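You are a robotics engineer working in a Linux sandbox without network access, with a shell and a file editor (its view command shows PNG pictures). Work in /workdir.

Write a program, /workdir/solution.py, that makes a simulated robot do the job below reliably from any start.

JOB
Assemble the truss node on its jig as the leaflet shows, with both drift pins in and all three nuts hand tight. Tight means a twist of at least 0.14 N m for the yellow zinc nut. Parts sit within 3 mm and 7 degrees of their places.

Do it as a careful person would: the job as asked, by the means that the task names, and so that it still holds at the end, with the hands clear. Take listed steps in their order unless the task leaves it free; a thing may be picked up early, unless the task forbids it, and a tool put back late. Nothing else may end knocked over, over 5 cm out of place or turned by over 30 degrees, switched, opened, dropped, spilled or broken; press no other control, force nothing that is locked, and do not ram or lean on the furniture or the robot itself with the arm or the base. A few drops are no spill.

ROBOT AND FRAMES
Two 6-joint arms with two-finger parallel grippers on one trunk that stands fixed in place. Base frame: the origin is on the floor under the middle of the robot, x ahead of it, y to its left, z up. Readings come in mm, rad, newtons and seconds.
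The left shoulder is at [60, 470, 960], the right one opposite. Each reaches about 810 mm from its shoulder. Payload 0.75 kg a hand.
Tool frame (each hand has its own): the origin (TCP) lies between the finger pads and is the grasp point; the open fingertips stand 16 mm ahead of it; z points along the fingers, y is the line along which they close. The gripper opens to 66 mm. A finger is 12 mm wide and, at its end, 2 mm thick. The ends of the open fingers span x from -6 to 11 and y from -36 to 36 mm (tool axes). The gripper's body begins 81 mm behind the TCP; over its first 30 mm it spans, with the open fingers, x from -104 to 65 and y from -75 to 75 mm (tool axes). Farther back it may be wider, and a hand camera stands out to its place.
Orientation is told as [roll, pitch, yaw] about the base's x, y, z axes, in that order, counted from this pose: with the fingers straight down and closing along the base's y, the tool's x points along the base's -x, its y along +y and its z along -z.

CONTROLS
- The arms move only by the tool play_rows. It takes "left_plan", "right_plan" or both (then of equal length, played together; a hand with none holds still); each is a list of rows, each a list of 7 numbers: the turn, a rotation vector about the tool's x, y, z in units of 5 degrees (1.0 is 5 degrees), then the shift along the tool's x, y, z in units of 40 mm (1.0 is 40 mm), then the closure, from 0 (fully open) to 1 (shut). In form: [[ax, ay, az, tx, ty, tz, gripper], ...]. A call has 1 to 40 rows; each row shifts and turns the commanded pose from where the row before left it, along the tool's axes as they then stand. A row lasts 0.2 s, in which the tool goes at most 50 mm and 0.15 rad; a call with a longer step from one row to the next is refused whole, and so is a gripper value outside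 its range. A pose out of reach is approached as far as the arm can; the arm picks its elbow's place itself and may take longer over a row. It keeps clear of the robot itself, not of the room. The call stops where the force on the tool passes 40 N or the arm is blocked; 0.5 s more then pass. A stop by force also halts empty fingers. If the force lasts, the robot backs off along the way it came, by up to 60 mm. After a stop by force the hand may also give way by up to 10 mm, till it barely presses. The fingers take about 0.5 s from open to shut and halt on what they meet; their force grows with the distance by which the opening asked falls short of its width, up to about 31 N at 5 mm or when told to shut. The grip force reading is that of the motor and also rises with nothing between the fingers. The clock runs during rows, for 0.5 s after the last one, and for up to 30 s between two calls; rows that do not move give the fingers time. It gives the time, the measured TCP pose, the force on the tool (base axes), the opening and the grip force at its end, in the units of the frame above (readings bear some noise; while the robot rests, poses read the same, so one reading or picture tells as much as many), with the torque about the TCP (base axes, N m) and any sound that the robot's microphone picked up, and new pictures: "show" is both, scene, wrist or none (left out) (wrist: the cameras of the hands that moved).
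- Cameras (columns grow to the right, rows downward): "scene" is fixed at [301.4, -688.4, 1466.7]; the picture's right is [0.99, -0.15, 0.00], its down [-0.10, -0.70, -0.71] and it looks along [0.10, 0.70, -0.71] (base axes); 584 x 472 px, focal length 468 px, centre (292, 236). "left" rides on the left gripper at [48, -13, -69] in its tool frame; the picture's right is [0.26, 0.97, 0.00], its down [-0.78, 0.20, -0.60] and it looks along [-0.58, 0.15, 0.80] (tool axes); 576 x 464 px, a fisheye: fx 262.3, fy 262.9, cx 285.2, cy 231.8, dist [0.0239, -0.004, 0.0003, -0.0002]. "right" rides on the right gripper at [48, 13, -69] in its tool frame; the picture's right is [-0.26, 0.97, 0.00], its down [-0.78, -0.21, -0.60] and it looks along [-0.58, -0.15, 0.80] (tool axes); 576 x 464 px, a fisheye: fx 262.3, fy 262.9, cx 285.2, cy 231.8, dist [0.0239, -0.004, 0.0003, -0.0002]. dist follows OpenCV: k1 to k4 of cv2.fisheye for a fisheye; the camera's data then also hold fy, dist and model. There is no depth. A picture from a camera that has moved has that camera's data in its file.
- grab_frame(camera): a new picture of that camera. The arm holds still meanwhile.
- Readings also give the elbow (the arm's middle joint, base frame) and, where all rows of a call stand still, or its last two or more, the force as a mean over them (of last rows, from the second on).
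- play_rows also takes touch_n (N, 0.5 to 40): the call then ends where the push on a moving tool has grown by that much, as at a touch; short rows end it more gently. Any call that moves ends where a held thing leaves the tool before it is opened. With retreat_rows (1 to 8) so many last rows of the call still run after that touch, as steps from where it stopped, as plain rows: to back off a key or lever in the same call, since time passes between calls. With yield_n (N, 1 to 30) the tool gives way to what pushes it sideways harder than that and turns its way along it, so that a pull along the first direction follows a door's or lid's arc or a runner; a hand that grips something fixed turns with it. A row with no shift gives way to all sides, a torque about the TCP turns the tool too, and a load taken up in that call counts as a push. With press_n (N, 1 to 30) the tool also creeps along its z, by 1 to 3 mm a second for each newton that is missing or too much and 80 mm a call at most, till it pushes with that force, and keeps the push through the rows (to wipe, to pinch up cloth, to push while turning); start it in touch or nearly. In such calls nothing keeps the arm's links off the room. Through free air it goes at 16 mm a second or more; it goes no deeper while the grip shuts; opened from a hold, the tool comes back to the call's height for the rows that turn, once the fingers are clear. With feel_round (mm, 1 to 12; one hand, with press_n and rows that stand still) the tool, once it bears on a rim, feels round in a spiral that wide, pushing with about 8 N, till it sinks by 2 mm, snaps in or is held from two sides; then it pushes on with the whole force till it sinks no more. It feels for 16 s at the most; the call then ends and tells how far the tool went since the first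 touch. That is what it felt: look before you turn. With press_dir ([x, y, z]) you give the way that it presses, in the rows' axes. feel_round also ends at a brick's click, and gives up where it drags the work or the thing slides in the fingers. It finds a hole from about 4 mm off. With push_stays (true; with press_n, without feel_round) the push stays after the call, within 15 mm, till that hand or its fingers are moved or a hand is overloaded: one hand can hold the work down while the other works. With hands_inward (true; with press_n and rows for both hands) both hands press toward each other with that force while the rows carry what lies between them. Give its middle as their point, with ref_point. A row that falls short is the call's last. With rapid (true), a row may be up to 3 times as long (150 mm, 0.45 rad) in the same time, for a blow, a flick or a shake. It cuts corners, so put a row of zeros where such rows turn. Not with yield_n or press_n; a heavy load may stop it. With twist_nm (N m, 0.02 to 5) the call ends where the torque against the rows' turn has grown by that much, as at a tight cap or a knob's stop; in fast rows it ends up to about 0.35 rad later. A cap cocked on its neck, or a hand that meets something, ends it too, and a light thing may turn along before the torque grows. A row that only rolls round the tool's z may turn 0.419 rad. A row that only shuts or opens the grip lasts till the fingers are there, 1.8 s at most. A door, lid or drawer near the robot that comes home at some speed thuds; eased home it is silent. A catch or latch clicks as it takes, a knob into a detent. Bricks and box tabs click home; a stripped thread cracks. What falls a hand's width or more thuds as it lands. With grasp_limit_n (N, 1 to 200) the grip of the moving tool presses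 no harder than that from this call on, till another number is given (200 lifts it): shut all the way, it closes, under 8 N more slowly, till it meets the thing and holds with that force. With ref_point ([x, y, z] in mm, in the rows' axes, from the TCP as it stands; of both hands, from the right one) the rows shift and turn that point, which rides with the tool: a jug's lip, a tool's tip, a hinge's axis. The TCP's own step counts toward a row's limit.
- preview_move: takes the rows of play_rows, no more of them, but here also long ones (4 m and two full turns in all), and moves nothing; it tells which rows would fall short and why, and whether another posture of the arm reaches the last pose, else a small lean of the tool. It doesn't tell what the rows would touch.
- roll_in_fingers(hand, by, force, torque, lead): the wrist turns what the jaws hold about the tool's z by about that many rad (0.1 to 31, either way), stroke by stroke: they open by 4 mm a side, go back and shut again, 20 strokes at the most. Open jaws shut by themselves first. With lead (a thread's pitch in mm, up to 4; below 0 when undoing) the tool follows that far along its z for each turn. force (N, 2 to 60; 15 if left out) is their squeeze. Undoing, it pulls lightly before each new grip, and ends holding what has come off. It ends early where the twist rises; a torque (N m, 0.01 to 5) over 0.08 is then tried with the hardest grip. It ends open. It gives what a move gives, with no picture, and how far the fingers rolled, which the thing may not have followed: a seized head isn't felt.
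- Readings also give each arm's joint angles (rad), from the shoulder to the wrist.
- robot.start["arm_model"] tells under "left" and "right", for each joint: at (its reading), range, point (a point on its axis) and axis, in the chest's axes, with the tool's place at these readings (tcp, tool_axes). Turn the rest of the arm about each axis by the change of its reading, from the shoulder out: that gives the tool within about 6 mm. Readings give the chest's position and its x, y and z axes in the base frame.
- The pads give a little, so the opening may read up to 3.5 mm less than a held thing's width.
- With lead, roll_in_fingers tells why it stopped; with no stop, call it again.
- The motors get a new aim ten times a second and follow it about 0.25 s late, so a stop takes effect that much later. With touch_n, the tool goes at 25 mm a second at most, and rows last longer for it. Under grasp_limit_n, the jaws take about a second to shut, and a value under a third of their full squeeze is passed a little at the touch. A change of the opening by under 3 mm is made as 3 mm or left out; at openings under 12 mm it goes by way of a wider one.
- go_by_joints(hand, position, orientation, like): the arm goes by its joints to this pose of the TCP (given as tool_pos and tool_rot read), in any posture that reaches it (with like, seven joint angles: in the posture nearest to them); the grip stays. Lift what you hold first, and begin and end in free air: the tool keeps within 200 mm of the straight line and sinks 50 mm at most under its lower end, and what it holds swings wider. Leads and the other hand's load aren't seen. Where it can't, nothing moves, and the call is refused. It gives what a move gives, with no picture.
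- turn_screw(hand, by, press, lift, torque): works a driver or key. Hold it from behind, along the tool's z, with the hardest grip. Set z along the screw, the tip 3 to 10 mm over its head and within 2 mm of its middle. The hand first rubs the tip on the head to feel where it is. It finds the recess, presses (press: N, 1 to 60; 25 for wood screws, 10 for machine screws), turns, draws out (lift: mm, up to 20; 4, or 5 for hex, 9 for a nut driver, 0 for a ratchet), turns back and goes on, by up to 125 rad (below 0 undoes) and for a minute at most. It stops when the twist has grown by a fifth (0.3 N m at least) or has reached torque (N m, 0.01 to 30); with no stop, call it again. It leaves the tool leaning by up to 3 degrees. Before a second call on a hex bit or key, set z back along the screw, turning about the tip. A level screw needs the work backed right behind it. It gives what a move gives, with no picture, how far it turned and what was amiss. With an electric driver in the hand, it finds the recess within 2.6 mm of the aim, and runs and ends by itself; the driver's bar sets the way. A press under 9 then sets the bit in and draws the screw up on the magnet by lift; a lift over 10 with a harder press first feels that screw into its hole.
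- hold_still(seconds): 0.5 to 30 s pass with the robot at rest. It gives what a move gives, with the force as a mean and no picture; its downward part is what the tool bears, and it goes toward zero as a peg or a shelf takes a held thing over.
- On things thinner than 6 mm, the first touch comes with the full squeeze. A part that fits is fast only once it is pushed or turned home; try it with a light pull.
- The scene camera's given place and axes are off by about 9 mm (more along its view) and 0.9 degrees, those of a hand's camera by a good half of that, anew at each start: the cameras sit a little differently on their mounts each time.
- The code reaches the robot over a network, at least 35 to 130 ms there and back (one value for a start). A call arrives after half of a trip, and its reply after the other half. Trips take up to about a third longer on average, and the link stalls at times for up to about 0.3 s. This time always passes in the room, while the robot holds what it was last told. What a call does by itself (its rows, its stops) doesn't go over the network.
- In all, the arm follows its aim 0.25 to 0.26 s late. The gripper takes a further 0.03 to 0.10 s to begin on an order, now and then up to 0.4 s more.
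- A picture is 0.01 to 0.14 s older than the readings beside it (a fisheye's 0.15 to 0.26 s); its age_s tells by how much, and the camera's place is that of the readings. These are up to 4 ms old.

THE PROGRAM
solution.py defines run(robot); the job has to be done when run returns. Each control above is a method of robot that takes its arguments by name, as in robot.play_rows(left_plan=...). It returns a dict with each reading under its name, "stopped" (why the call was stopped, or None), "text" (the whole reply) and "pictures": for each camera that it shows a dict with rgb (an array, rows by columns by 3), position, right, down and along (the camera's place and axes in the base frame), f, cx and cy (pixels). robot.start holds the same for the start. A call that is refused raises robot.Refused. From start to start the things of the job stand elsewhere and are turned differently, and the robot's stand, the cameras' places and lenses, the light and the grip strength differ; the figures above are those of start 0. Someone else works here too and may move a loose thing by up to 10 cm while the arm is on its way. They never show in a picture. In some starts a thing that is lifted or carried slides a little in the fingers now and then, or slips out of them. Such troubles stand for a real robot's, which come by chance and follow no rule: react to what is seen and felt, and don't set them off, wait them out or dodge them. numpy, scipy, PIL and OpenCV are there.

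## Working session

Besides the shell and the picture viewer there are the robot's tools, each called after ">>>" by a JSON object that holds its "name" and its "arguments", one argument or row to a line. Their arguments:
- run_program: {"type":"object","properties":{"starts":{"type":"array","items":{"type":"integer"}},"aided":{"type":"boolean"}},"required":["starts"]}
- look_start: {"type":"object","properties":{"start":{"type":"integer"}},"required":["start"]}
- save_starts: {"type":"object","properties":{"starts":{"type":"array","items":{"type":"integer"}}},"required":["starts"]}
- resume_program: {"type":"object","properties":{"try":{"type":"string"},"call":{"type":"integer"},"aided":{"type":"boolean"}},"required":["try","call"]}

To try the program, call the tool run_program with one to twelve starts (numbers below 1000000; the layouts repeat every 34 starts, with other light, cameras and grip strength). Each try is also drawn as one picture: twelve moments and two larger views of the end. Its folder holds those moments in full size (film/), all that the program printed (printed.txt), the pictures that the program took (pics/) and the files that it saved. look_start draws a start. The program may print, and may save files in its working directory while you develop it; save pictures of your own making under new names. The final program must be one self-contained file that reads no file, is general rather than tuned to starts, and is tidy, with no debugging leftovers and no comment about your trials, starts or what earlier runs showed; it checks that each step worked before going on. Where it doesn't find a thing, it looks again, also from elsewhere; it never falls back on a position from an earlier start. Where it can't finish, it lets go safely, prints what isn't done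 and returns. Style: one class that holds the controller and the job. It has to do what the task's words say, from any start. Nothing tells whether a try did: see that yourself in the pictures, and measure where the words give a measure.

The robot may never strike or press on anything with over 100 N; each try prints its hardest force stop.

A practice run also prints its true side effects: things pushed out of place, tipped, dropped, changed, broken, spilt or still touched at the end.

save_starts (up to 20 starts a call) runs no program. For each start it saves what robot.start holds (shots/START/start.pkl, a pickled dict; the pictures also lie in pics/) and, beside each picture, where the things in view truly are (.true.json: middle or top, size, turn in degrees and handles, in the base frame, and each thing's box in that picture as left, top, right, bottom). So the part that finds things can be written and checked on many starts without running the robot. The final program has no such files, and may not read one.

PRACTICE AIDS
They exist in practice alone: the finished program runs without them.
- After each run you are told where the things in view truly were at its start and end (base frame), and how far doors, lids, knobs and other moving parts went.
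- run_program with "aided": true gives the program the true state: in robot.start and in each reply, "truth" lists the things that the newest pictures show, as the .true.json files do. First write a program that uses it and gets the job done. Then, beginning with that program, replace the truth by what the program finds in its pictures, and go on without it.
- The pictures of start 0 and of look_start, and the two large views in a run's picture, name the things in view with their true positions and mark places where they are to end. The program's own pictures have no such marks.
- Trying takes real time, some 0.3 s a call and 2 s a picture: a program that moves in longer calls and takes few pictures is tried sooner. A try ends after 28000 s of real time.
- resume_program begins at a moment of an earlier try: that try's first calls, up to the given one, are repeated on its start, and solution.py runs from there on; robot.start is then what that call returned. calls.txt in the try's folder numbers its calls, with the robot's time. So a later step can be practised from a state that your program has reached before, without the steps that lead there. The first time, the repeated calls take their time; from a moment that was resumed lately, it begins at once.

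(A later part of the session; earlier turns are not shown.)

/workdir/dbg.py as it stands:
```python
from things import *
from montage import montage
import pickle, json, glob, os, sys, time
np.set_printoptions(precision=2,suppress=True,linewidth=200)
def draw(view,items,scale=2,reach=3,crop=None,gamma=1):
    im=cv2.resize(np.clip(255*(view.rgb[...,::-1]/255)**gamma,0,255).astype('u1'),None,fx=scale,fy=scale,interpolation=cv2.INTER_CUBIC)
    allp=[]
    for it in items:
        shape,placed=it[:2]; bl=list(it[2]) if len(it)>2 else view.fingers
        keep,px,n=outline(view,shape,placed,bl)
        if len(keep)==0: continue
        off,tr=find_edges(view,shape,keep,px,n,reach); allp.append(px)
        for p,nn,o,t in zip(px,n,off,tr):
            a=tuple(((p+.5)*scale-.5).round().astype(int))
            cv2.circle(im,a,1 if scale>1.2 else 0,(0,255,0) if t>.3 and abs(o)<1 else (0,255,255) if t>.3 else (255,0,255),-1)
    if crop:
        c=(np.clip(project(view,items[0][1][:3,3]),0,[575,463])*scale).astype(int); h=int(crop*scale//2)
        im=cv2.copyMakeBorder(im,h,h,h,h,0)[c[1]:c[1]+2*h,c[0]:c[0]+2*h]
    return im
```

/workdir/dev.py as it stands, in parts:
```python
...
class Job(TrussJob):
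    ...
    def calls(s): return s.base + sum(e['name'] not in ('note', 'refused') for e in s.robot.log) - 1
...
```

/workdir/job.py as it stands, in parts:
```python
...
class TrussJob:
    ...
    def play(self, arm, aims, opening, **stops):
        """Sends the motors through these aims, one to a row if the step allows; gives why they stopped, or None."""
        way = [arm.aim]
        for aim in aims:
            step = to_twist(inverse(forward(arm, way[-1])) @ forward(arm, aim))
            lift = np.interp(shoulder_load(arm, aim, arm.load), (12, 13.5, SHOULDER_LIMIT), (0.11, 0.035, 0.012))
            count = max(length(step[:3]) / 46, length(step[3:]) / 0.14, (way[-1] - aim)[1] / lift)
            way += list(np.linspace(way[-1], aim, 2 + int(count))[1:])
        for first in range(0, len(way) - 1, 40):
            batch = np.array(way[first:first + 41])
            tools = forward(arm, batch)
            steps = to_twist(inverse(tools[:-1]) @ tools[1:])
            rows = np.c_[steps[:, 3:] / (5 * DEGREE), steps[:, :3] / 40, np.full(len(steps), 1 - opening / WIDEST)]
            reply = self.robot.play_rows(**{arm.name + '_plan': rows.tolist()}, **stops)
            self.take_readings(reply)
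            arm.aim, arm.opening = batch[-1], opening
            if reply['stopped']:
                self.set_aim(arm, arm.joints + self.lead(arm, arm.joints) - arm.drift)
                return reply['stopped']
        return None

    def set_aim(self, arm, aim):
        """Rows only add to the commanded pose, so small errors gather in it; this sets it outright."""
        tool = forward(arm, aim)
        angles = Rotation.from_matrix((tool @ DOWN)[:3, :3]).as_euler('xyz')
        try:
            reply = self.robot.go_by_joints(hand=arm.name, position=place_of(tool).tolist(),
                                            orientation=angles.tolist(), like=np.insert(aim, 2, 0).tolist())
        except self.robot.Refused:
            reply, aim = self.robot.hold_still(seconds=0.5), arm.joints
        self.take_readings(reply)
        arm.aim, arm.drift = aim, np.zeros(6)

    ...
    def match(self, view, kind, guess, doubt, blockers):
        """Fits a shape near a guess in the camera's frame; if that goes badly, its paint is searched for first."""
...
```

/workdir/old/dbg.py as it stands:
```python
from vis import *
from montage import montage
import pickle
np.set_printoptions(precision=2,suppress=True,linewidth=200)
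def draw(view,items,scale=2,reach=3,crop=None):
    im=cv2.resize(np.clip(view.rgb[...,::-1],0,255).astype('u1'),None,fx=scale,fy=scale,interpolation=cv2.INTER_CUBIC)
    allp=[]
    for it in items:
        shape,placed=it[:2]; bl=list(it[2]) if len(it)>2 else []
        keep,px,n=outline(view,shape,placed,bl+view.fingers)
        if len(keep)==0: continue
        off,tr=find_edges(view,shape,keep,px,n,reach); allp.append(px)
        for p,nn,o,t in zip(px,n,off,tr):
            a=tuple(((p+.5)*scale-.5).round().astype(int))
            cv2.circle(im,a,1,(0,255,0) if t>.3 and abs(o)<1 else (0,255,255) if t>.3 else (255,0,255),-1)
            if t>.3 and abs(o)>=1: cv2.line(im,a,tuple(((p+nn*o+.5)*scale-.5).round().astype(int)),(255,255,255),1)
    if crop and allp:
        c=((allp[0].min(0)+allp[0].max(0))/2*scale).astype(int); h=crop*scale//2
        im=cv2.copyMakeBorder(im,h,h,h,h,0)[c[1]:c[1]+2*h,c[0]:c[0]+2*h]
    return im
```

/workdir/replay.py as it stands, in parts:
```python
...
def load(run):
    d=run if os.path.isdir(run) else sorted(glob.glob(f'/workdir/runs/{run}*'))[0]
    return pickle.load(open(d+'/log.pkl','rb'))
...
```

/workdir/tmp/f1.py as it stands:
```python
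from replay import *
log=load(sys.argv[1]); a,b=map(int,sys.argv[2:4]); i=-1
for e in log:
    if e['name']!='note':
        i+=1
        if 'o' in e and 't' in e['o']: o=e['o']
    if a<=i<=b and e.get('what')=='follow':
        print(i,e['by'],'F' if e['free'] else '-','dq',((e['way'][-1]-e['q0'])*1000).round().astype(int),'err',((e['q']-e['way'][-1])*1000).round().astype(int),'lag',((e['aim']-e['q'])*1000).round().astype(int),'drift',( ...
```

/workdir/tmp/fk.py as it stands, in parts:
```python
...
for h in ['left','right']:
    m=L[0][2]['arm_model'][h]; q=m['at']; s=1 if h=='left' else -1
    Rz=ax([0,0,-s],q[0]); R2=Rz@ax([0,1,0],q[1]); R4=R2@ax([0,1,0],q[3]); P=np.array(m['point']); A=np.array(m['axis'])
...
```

```bash
cd /workdir && python - <<'EOF'
from replay import *
log=load('028_start60'); calls=[e for e in log if e['name']!='note']
o=calls[62]['o']; print([l[:300] for l in o['text'].split('\n')[17:]])
print(calls[0]['o']['arm_model']['right']['range'])
import collections,re
C=collections.defaultdict(list)
for d in sorted(glob.glob('runs/02[678]*')):
    for i,e in enumerate(x for x in load(d) if x['name']!='note'):
        if e['name'] in('play_rows','go_by_joints'):
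            for l in e['o']['text'].split('\n'):
                if not re.match(r'(t:|left_|right_|chest)',l): C[re.sub(r'-?[\d.]+','N',l)[:230]].append((d[5:],i))
for k,v in sorted(C.items(),key=lambda kv:-len(kv[1]))[:14]: print(len(v),k,v[:2])
EOF
python tmp/f1.py 028_start60 55 63 | sed 's/  */ /g'
```

```text
["right hand out of reach, approached as far as the arm can: row 5 (row 5: the arm would meet the robot's body; short by 4.0 mm and 0.017 rad)", "right joints allow a turn about the tool's z of: [0.0, -0.175]", 'chest position: [-0.1, -0.1, 959.9]', 'chest axes: [[1.0, 0.0, 0.0], [0.0, 1.0, 0.0], [0.0, 0.0, 1.0]]']
[[-3.05433, 3.05433], [-1.81514, 1.22173], [0.0, 0.0], [0.03491, 3.10669], [-3.05433, 3.05433], [-1.8326, 2.19911], [-3.05433, 3.05433]]
3905 right joints allow a turn about the tool's z of: [N, N] [('026_start0', 18), ('026_start0', 21)]
1557 left joints allow a turn about the tool's z of: [N, N] [('026_start0', 4), ('026_start0', 7)]
1179 stops so far: N, the hardest at N N [('027_start15', 153), ('027_start15', 154)]
91 right hand out of reach, approached as far as the arm can: row N (row N: the arm would meet the robot's body; short by N mm and N rad) [('028_start60', 57), ('028_start60', 58)]
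15 stopped in row N (right hand): the torque grew by the amount asked; the commanded pose is now the measured one [('027_start0', 609), ('027_start15', 497)]
8 stopped in row N (left hand): the torque grew by the amount asked; the commanded pose is now the measured one [('027_start0', 516), ('027_start11', 471)]
7 stopped in row N (right hand): the force on the tool passed its limit at N N (the readings are from after the stop); the commanded pose is now the measured one [('027_start15', 153), ('027_start15', 169)]
5 stopped in row N (right hand): the held thing left the tool; the commanded pose is now the measured one [('027_start15', 171), ('027_start15', 195)]
3 heard: thud [('028_start54', 245), ('028_start61', 144)]
55 travel F dq [ 1188 1114 -1080 -407 351 -491] err [ 1 6 -11 1 5 -5] lag [ 2 -8 -4 -5 2 3] drift [ 0 -3 5 0 -3 3] [-3 -7 1]
57 go F dq [ 32 2 101 -94 -112 145] err [ -6 -10 -20 23 22 -30] lag [ 9 4 25 -28 -28 34] drift [ 3 2 15 -10 -13 13] [ 1 4 -1]
58 go F dq [ 6 30 18 -24 -38 38] err [ -6 -30 -8 24 30 -43] lag [ 12 29 25 -41 -46 59] drift [ 6 12 19 -20 -23 23] [ 1 4 -1]
59 go F dq [ 6 30 8 -24 -30 43] err [ -6 -30 -8 26 38 -56] lag [ 15 43 29 -53 -64 83] drift [ 9 22 23 -30 -33 33] [-1 -2 0]
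60 go F dq [ 6 30 8 -26 -38 56] err [ -6 -31 -11 26 43 -67] lag [ 19 55 36 -63 -80 104] drift [ 12 32 28 -40 -43 43] [2 1 0]
61 go F dq [ 6 31 11 -26 -43 67] err [ -6 -30 -15 28 60 -94] lag [ 21 65 46 -75 -106 141] drift [ 15 42 36 -50 -53 53] [0 0 0]
62 go - dq [ 6 55 11 -30 -78 104] err [ -5 -55 -14 30 88 -135] lag [ 24 99 52 -87 -144 192] drift [ 15 42 36 -50 -53 53] [1 4 1]
63 go - dq [ 5 58 13 -30 -90 137] err [ -6 -60 -8 33 86 -142] lag [ 25 104 47 -90 -142 199] drift [ 15 42 36 -50 -53 53] [1 3 0]
```

```bash
cd /workdir && ls && wc -l *.py && cat mk.sh
```

```text
arm.py
base.py
dbg.py
dev.py
geo.py
job.py
kin.py
mk.sh
montage.py
old
pics
plot.py
replay.py
res.sh
runs
shots
show.py
solution.py
src
start0
things.py
tmp
views.py
vis.py
   126 arm.py
    43 base.py
    19 dbg.py
    99 dev.py
   247 geo.py
   900 job.py
    22 kin.py
    16 montage.py
    13 plot.py
    28 replay.py
    24 show.py
  1822 solution.py
   200 things.py
    19 views.py
   254 vis.py
  3832 total
#!/bin/bash
cd /workdir
{ cat geo.py; for f in vis.py arm.py things.py job.py; do tail -n +2 $f; done; cat /dev/null "$@"; } > solution.py
python -c "import ast;ast.parse(open('solution.py').read())"
```

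```bash
cd /workdir && cat geo.py vis.py
```

```text
"""Assembles the truss node on its jig: tube strut, braces, drift pins, washers and nuts, in that order.

The jig, the parts and the fingers are fitted to the edges in the cameras' pictures. The fits of the jig and the
fingers calibrate the arms as the work goes on. Lengths are in mm, angles in rad; a pose is a 4 x 4 matrix.
"""
from itertools import combinations
from types import SimpleNamespace as Record

import cv2
import numpy as np
from scipy.linalg import block_diag
from scipy.spatial.transform import Rotation

DEGREE = np.pi / 180


# ---------------------------------------------------------------- poses

def shift(x=0.0, y=0.0, z=0.0):
    at = np.stack(np.broadcast_arrays(x, y, z), -1)
    out = np.tile(np.eye(4), at.shape[:-1] + (1, 1))
    out[..., :3, 3] = at
    return out


def pose(at, axes):
    out = shift(*np.moveaxis(np.asarray(at, float), -1, 0))
    out[..., :3, :3] = axes
    return out


def turn_about(axis, angle):
    out, (i, j) = np.tile(np.eye(4), np.shape(angle) + (1, 1)), ((1, 2), (2, 0), (0, 1))[axis]
    out[..., i, i] = out[..., j, j] = np.cos(angle)
    out[..., j, i], out[..., i, j] = np.sin(angle), -np.sin(angle)
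    return out


def rot_x(angle):
    return turn_about(0, angle)


def rot_y(angle):
    return turn_about(1, angle)


def rot_z(angle):
    return turn_about(2, angle)


def turns(count):
    """Equal steps round a full turn."""
    return np.arange(count) * 2 * np.pi / count


def inverse(frame):
    back = np.swapaxes(frame[..., :3, :3], -1, -2)
    return pose(-(back @ frame[..., :3, 3:])[..., 0], back)


def carry(frame, points):
    """Rows of points, taken from the frame (or from each of a stack of frames) to its parent."""
    return np.asarray(points, float) @ np.swapaxes(frame[..., :3, :3], -1, -2) + frame[..., None, :3, 3]


def place_of(frame):
    return frame[..., :3, 3]


def from_twist(twist):
    """Pose from six numbers: a shift, then a rotation vector."""
    twist = np.array(twist, float)
    return pose(twist[..., :3], Rotation.from_rotvec(twist[..., 3:]).as_matrix())


def to_twist(frame):
    return np.concatenate([place_of(frame), Rotation.from_matrix(frame[..., :3, :3]).as_rotvec()], -1)


def adjoint(frame):
    """Takes a small twist from the frame's own axes to its parent's."""
    out = np.zeros((6, 6))
    out[:3, :3] = out[3:, 3:] = frame[:3, :3]
    out[:3, 3:] = np.cross(frame[:3, 3], frame[:3, :3].T).T
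    return out


def spread(mm, degrees):
    """Covariance of a twist from standard deviations along and about the axes."""
    return np.diag(np.r_[np.ones(3) * mm, np.ones(3) * degrees * DEGREE] ** 2)


def length(vectors):
    return np.linalg.norm(vectors, axis=-1)


def unit(vectors):
    return vectors / np.maximum(length(vectors), 1e-12)[..., None]


def wrap(angle, period=2 * np.pi):
    return (angle + period / 2) % period - period / 2


def ramp(value, low, high):
    """0 at low, 1 at high, straight in between."""
    return np.clip((value - low) / (high - low), 0, 1)


def heading(frame):
    return np.arctan2(frame[..., 1, 0], frame[..., 0, 0])


def lean(frame):
    """Angle between the frame's z and the vertical, whichever way up."""
    return np.arccos(np.minimum(np.abs(frame[..., 2, 2]), 1))


def levelled(frame):
    return shift(*place_of(frame)) @ rot_z(heading(frame))


def mirrored(frame, eye):
    """The other pose in which a flat thing has nearly the same outline from this eye."""
    sight = unit(eye - place_of(frame))
    flip = np.eye(3) - 2 * np.outer(sight, sight)
    return pose(place_of(frame), flip @ frame[:3, :3] * (1, 1, -1))


# ---------------------------------------------------------------- shapes

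BLUE, RED, YELLOW, ZINC, GREY, DARK, WOOD = range(7)


def grid(*axes):
    return np.stack(np.meshgrid(*axes), -1).reshape(-1, len(axes)).astype(float)


def ring(outline, z):
    return np.c_[np.asarray(outline, float), np.full(len(outline), float(z))]


def circle(radius, corners=32, centre=(0, 0)):
    return np.c_[np.cos(turns(corners)), np.sin(turns(corners))] * radius + centre


def oblong(x0, x1, y0, y1, bevel=0.0):
    if not bevel:
        return np.array([[x0, y0], [x1, y0], [x1, y1], [x0, y1]], float)
    return np.array([[x0 + bevel, y0], [x1 - bevel, y0], [x1, y0 + bevel], [x1, y1 - bevel],
                     [x1 - bevel, y1], [x0 + bevel, y1], [x0, y1 - bevel], [x0, y0 + bevel]], float)


def solid(rings, paint, step=3.0, creases=False):
    """Convex solid through stacked rings of corners, with points along its edges to look for."""
    corners = np.array(rings, float)
    ahead = np.roll(corners, -1, axis=1)
    middle = corners.mean((0, 1))
    sides = np.cross(ahead[1:] - corners[:-1], corners[1:] - ahead[:-1])
    caps = np.cross(corners[[0, -1]] - middle, ahead[[0, -1]] - middle).sum(1)[:, None] + 0 * sides[:1]
    normals = unit(np.concatenate([caps[:1], sides, caps[1:]]))
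    anchors = np.concatenate([corners[:1], corners[:-1], corners[-1:]])
    normals *= np.sign(((anchors - middle) * normals).sum(-1, keepdims=True))
    planes = np.concatenate([normals, -(normals * anchors).sum(-1, keepdims=True)], -1)
    start, end, face_a, face_b = (np.concatenate([a.reshape(-1, 3), b.reshape(-1, 3)]) for a, b in (
        (corners, corners[:-1]), (ahead, corners[1:]),
        (normals[:-1], normals[1:-1]), (normals[1:], np.roll(normals[1:-1], 1, axis=1))))
    counts = np.maximum(1, np.round(length(end - start) / step)).astype(int)
    edge = np.repeat(np.arange(len(counts)), counts)
    along = np.concatenate([(np.arange(n) + 0.5) / n for n in counts])[:, None]
    hull = Record(planes=np.vstack([planes[0, :1], planes[1:-1].reshape(-1, 4), planes[-1, :1]]),
                  corners=corners.reshape(-1, 3), paint=paint)
    return Record(points=start[edge] + (end - start)[edge] * along, tangent=unit(end - start)[edge],
                  face_a=face_a[edge], face_b=face_b[edge], paint=np.full(len(edge), paint),
                  crease=((face_a * face_b).sum(1) < 0.8)[edge] & creases, hulls=[hull])


def prism(outline, z0, z1, paint, **options):
    return solid([ring(outline, z0), ring(outline, z1)], paint, **options)


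def block(x0, x1, y0, y1, z0, z1, paint=WOOD, **options):
    return prism(oblong(x0, x1, y0, y1), z0, z1, paint, **options)


def bore(radius, z0, z1, paint, centre=(0, 0), corners=24):
    """The two rims of a hole along z."""
    rim = circle(1.0, corners)
    inward = np.tile(ring(-rim, 0), (2, 1))
    face = np.repeat([[0, 0, -1.0], [0, 0, 1.0]], corners, axis=0)
    return Record(points=np.vstack([ring(rim * radius + centre, z0), ring(rim * radius + centre, z1)]),
                  tangent=np.cross(face, inward), face_a=face, face_b=inward,
                  paint=np.full(2 * corners, paint), crease=np.ones(2 * corners, bool), hulls=[])


def join(*shapes):
    out = Record(hulls=[hull for shape in shapes for hull in shape.hulls])
    for name in ('points', 'tangent', 'face_a', 'face_b', 'paint', 'crease'):
        setattr(out, name, np.concatenate([getattr(shape, name) for shape in shapes]))
    return out


def moved_hulls(hulls, frame):
    back = inverse(frame)
    return [Record(planes=hull.planes @ back, corners=carry(frame, hull.corners), paint=hull.paint) for hull in hulls]


def moved(shape, frame):
    turn = frame[:3, :3].T
    return Record(points=carry(frame, shape.points), tangent=shape.tangent @ turn, face_a=shape.face_a @ turn,
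                  face_b=shape.face_b @ turn, paint=shape.paint, crease=shape.crease,
                  hulls=moved_hulls(shape.hulls, frame))


def distance(points, hulls):
    """About how far each point lies outside the hulls; below zero inside."""
    return np.min([(points @ hull.planes[:, :3].T + hull.planes[:, 3]).max(-1) for hull in hulls], 0)


def nearness(points, hulls, far):
    """Like distance, but quick for many points: those further off than far are all given as far."""
    flat = points.reshape(-1, 3).astype(np.float32)
    out, low, high = np.full(len(flat), far, float), flat.min(0, initial=1e9), flat.max(0, initial=-1e9)
    for hull in hulls:
        box_low, box_high = hull.corners.min(0) - far, hull.corners.max(0) + far
        if (box_low < high).all() and (box_high > low).all():
            near = np.flatnonzero(flat[:, 2] < box_high[2])
            near = near[((flat[near] > box_low) & (flat[near] < box_high)).all(1)]
            out[near] = np.minimum(out[near], distance(flat[near], [hull]))
    return out.reshape(points.shape[:-1])


def hidden(eye, points, hulls, margin=0.0):
    """Which points lie behind one of the hulls, grown by the margin, as seen from the eye."""
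    out = np.zeros(len(points), bool)
    for hull in hulls:
        height = hull.planes[:, :3] @ eye + hull.planes[:, 3] - margin
        slope = (points - eye) @ hull.planes[:, :3].T
        cut = -height / np.where(np.abs(slope) < 1e-9, 1e-9, slope)
        enter = np.maximum(np.where(slope < 0, cut, 0).max(1), 0)
        out |= enter < np.minimum(np.where(slope < 0, np.inf, cut).min(1), 1)
    return out


def thinned(points, gap):
    """One of the points from each cell of a grid."""
    return points[np.unique(np.floor(points / gap), axis=0, return_index=True)[1]]
from geo import *


# ---------------------------------------------------------------- pictures

def make_view(picture, gains=1):
    """A fisheye picture with its lens and the camera's pose as the robot gives it."""
    axes = Rotation.from_matrix(np.array([picture['right'], picture['down'], picture['along']]).T).as_matrix()
    return Record(rgb=cv2.GaussianBlur(picture['rgb'].astype(np.float32), (0, 0), 0.7) * gains,
                  centre=np.array([picture['cx'], picture['cy']]), focal=np.array([picture['f'], picture['fy']]),
                  bend=np.r_[picture['dist'][::-1], 1], frame=pose(picture['position'], axes),
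                  fingers=[], paints=None, open=None)


def project(view, points):
    """Pixels of points given in the camera's frame."""
    radius = np.maximum(np.hypot(points[..., 0], points[..., 1]), 1e-9)
    angle = np.arctan2(radius, points[..., 2])
    bent = angle * np.polyval(view.bend, np.minimum(angle, 1.6) ** 2)
    return points[..., :2] * (bent / radius)[..., None] * view.focal + view.centre


def rays(view, pixels):
    """Directions of pixels in the camera's frame."""
    flat = (np.asarray(pixels, float) - view.centre) / view.focal
    angle = bent = length(flat)[..., None]
    for _ in range(5):
        angle = bent / np.polyval(view.bend, angle ** 2)
    return np.concatenate([unit(flat) * np.sin(angle), np.cos(angle)], -1)


def sample(image, pixels):
    pixels = np.asarray(pixels, np.float32)
    return cv2.remap(image, pixels[..., 0], pixels[..., 1], cv2.INTER_LINEAR, borderMode=cv2.BORDER_REPLICATE)


def in_picture(view, pixels, border=4):
    height, width = view.rgb.shape[:2]
    inside = ((pixels > border) & (pixels < (width - 1 - border, height - 1 - border))).all(-1)
    return inside & (length(pixels - view.centre) < 283 - border)


def paints(rgb):
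    """How much each colour looks like each paint, from 0 to 1, along a new last axis."""
    logs, bright = np.log(rgb + 4), rgb.max(-1)
    red, blue = logs[..., 0] - logs[..., 1], logs[..., 2] - logs[..., 1]
    return np.stack([
        ramp(blue - red, 0.3, 0.6) * ramp(blue, 0.0, 0.12) * ramp(bright, 35, 55),
        ramp(red + 0.6 * blue, 0.2, 0.34) * ramp(bright, 40, 60),
        ramp(-blue, 0.55, 0.75) * ramp(bright, 70, 100),
        np.maximum(ramp(-blue - 0.8 * np.maximum(red, -0.15), 0.22, 0.42), ramp(-blue, 0.55, 0.7)) * ramp(bright, 25, 40),
        ramp(np.hypot(red - 0.03, blue + 0.03), 0.27, 0.15) * ramp(bright, 45, 70),
        1 - ramp(bright, 50, 85),
        ramp(np.hypot(red - 0.26, 0.7 * (blue + 0.35)), 0.22, 0.14) * ramp(bright, 45, 70)], -1)


def uncovered(view, hulls, margin):
    """Which pixels lie within the lens's rim and show none of these hulls, given in the camera's frame."""
    height, width = view.rgb.shape[:2]
    pixels = np.stack(np.meshgrid(np.arange(1.5, width, 4), np.arange(1.5, height, 4)), -1)
    behind = hidden(np.zeros(3), 2000 * rays(view, pixels.reshape(-1, 2)), hulls, margin)
    free = in_picture(view, pixels, 3) & ~behind.reshape(pixels.shape[:2])
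    return cv2.resize(free.astype(np.float32), (width, height)) > 0.9


def paint_maps(view):
    """The paints of each pixel, and which pixels count: not those of the fingers."""
    if view.paints is None:
        view.paints = paints(view.rgb)
    if view.open is None:
        view.open = uncovered(view, view.fingers, 1.0)
    return view.paints, view.open


def pixels_at(view, points):
    """Rows and columns of those of the points, given in the base frame, that fall on pixels which count."""
    pixels = project(view, carry(inverse(view.frame), points))
    columns, rows = np.round(pixels[in_picture(view, pixels, 12)]).astype(int).T
    free = paint_maps(view)[1][rows, columns]
    return rows[free], columns[free]


def colours_at(view, points, paint):
    """The colours of those of the points that show this paint."""
    pixels = pixels_at(view, points)
    return view.rgb[pixels][view.paints[pixels][:, paint] > 0.5]


def paint_share(views, points, paint):
    """The share of the points that show this paint, or about a half if the views show few of them."""
    values = np.concatenate([paint_maps(view)[0][pixels_at(view, points)][:, paint] for view in views])
    return (values.sum() + 1) / (len(values) + 2)


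def without(view, hulls, margin=2.0):
    """A copy of the view in which the pixels of these hulls, given in the base frame, don't count."""
    free = paint_maps(view)[1] & uncovered(view, moved_hulls(hulls, inverse(view.frame)), margin)
    return Record(**{**vars(view), 'open': free})


# ---------------------------------------------------------------- finding things by their paint

def make_probe(inside, paint, around=np.zeros((0, 3)), around_paint=BLUE):
    """Points that should show their paint, and points round them that should not."""
    return Record(points=np.vstack([inside, around]),
                  paint=np.r_[np.broadcast_to(paint, len(inside)), np.broadcast_to(around_paint, len(around))],
                  weight=np.r_[np.full(len(inside), 1 / len(inside)), np.full(len(around), -1 / max(len(around), 1))])


def evidence(views, kind, poses):
    """How well the paints of the kind's probe show at each pose, summed over the views: 1 for each perfect match."""
    total, probe = np.zeros(len(poses)), kind.probe
    for view in views:
        maps, free = paint_maps(view)
        pixels = project(view, carry(inverse(view.frame) @ poses, probe.points))
        columns, rows = (np.clip(pixels[..., i] + 0.5, 0, free.shape[1 - i] - 1).astype(int) for i in (0, 1))
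        value = (maps[rows, columns, probe.paint] - 0.2 * (probe.weight > 0)) * free[rows, columns]
        total += value @ probe.weight / 0.8
    return total


def overlap(views, kind, poses):
    """For each pose: the pixels within the kind's silhouette that show its paint, less those that don't."""
    total = np.zeros(len(poses))
    for view in views:
        maps, free = paint_maps(view)
        corners = [project(view, carry(inverse(view.frame) @ poses, hull.corners)) for hull in kind.shape.hulls]
        low = np.clip(np.hstack(corners).min((0, 1)), 0, np.array(free.shape[::-1]) - 1).astype(int)
        high = np.maximum(np.hstack(corners).max((0, 1)).astype(int), low) + 1
        window = np.s_[low[1]:high[1], low[0]:high[0]]
        gain = (2 * maps[window][..., kind.paint] - 1) * free[window]
        for index, pieces in enumerate(zip(*(np.round(piece - low).astype(np.int32) for piece in corners))):
            mask = np.zeros(gain.shape, np.uint8)
            for piece in pieces:
                cv2.fillConvexPoly(mask, cv2.convexHull(piece), 1)
            total[index] += cv2.mean(gain, mask)[0] * cv2.countNonZero(mask)
    return total


def climb(rate, views, kind, start, doubt, random, rounds=6, count=150):
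    """The pose near the start that rates best, by evidence or by overlap, and its rating."""
    best, score = start, rate(views, kind, start[None])[0]
    for _ in range(rounds):
        twists = random.normal(size=(count, 6)) @ np.linalg.cholesky(doubt).T
        scores = rate(views, kind, start @ from_twist(twists))
        leaders = np.argsort(-scores)[:count // 8]
        if scores[leaders[0]] > score:
            best, score = start @ from_twist(twists[leaders[0]]), scores[leaders[0]]
        start = start @ from_twist(twists[leaders].mean(0))
        doubt = 0.25 * doubt + 0.75 * twists[leaders].T @ twists[leaders] / len(leaders)
    return best, score


def painted_spots(view, paint, low, high, area, count, random):
    """Points between two heights behind each patch of this paint that could be part of a thing of this area."""
    maps, free = paint_maps(view)
    _, _, stats, centres = cv2.connectedComponentsWithStats(((maps[..., paint] > 0.5) & free).astype(np.uint8))
    eye, sizes = place_of(view.frame), stats[1:, cv2.CC_STAT_AREA]
    dip = -(rays(view, centres[1:]) @ view.frame[2, :3])
    seen = sizes * ((eye[2] - low) / np.maximum(dip, 0.1) / view.focal[0]) ** 2
    patches = np.repeat(1 + np.flatnonzero((dip > 0.3) & (sizes >= 12) & (seen > area / 12) & (seen < 4 * area)), count)
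    pixels = centres[patches] + stats[patches, 2:4] * random.normal(0, 0.12, (len(patches), 2))
    directions = rays(view, pixels) @ view.frame[:3, :3].T
    return eye + directions * ((random.uniform(low, high, len(patches)) - eye[2]) / directions[:, 2])[:, None]


# ---------------------------------------------------------------- fitting things to their edges

def outline(view, shape, placed, blockers=()):
    """The shape's edge points that the camera can see, their pixels and the outward normals in the picture."""
    eye = place_of(inverse(placed))
    sight = unit(eye - shape.points)
    front_a, front_b = (sight * shape.face_a).sum(1), (sight * shape.face_b).sum(1)
    rim = (front_a > 0) != (front_b > 0)
    keep = np.flatnonzero(rim | shape.crease & (front_a > 0))
    points = carry(placed, shape.points[keep])
    pixels = project(view, points)
    seen = in_picture(view, pixels) & (points[:, 2] > 5)
    keep, points, pixels = keep[seen], points[seen], pixels[seen]
    seen = ~hidden(eye, shape.points[keep] + 0.3 * sight[keep], shape.hulls, -0.05)
    seen &= ~hidden(np.zeros(3), points * 0.99, blockers, 0.5)
    keep, points, pixels = keep[seen], points[seen], pixels[seen]
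    ahead = project(view, points + 0.1 * shape.tangent[keep] @ placed[:3, :3].T) - pixels
    normals = unit(ahead[:, ::-1] * (1, -1))
    outward = np.where(rim[keep, None] & ~shape.crease[keep, None], shape.face_a[keep] + shape.face_b[keep],
                       np.where(front_a[keep, None] > 0, shape.face_b[keep], shape.face_a[keep]))
    outside = project(view, points + 0.1 * outward @ placed[:3, :3].T) - pixels
    return keep, pixels, normals * np.sign((outside * normals).sum(1))[:, None]


def edge_scores(view, shape, keep, pixels, normals, reach):
    """How well each half-pixel step along each normal looks like that edge."""
    steps = np.arange(-2 * reach - 5, 2 * reach + 6) * 0.5
    line = pixels[:, None] + normals[:, None] * steps[:, None]
    side = normals[:, None, ::-1] * (1, -1)
    rgb = (sample(view.rgb, line + side) + sample(view.rgb, line) + sample(view.rgb, line - side)) / 3
    kinds = paints(rgb)
    own = np.take_along_axis(kinds, shape.paint[keep, None, None], 2)[..., 0]
    slope = length(rgb[:, 7:-3] - rgb[:, 3:-7])
    strength = slope / (slope + 12 + 0.1 * rgb[:, 5:-5].max(2))
    differs = np.where(shape.crease[keep, None], 1 - 0.4 * own[:, 10:],
                       (1 - own[:, 10:]) * (1 - 0.8 * kinds[:, 10:, DARK]))
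    score = strength * own[:, :-10] * differs * in_picture(view, line[:, 5:-5], 2)
    return steps[5:-5], score, slope


def find_edges(view, shape, keep, pixels, normals, reach):
    """Distance along each normal to the best matching edge, and how far to trust it."""
    steps, score, slope = edge_scores(view, shape, keep, pixels, normals, reach + 1)
    peak = (slope[:, 1:-1] >= slope[:, :-2]) & (slope[:, 1:-1] > slope[:, 2:])
    score = score[:, 1:-1] * peak
    best = (score * np.exp(-0.5 * (steps[1:-1] / (0.8 * reach)) ** 2)).argmax(1)
    rows = np.arange(len(best))
    before, at, after = (slope[rows, best + i] for i in range(3))
    offset = steps[best + 1] + 0.25 * (after - before) / np.maximum(2 * at - before - after, 1e-3)
    return np.clip(offset, -reach - 1, reach + 1), ramp(score[rows, best], 0.08, 0.45)


def edge_jacobian(view, placed, points, normals):
    """Change of each point's distance along its normal with a twist of the shape."""
    inside = carry(placed, points)
    base = project(view, inside)
    slope = np.stack([((project(view, inside + 0.01 * axis) - base) * normals).sum(1) * 100
                      for axis in placed[:3, :3].T], 1)
    return np.c_[slope, np.cross(points, slope)]


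def track(view, shape, guess, doubt, blockers=(), reaches=(12, 8, 5, 3, 2), start=None):
    """Fits the shape's pose in the camera's frame to the picture's edges, from a guess with this covariance."""
    placed, prior = guess if start is None else start, np.linalg.inv(doubt)
    fit = Record(placed=guess, doubt=doubt, count=0.0, share=0.0, seen=0)
    for reach in reaches:
        keep, pixels, normals = outline(view, shape, placed, blockers)
        if len(keep) < 6:
            break
        offset, trust = find_edges(view, shape, keep, pixels, normals, reach)
        jacobian = edge_jacobian(view, placed, shape.points[keep], normals)
        away, step = to_twist(inverse(placed) @ guess), np.zeros(6)
        for width in np.geomspace(reach, max(0.5, reach / 6), 5):
            weight = trust / (1 + ((offset - jacobian @ step) / width) ** 2) ** 2
            weight /= (width + 0.3) ** 2 * max(1, np.sqrt(weight.sum() / 25))
            after = np.linalg.inv((jacobian.T * weight) @ jacobian + prior)
            step = after @ ((jacobian.T * weight) @ offset + prior @ away)
        placed = placed @ from_twist(step)
        count = (trust * (np.abs(offset - jacobian @ step) < 1)).sum()
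        fit = Record(placed=placed, doubt=after, count=count, share=count / len(keep), seen=len(keep))
    return fit


def absorb(doubt, slope, expected, guess, fit):
    """Kalman step of a state that moves a shape's pose by this slope: its change and its new covariance."""
    gain = doubt @ slope.T @ np.linalg.inv(expected)
    after = doubt - gain @ (expected - fit.doubt) @ gain.T
    return gain @ to_twist(inverse(guess) @ fit.placed), (after + after.T) / 2
```

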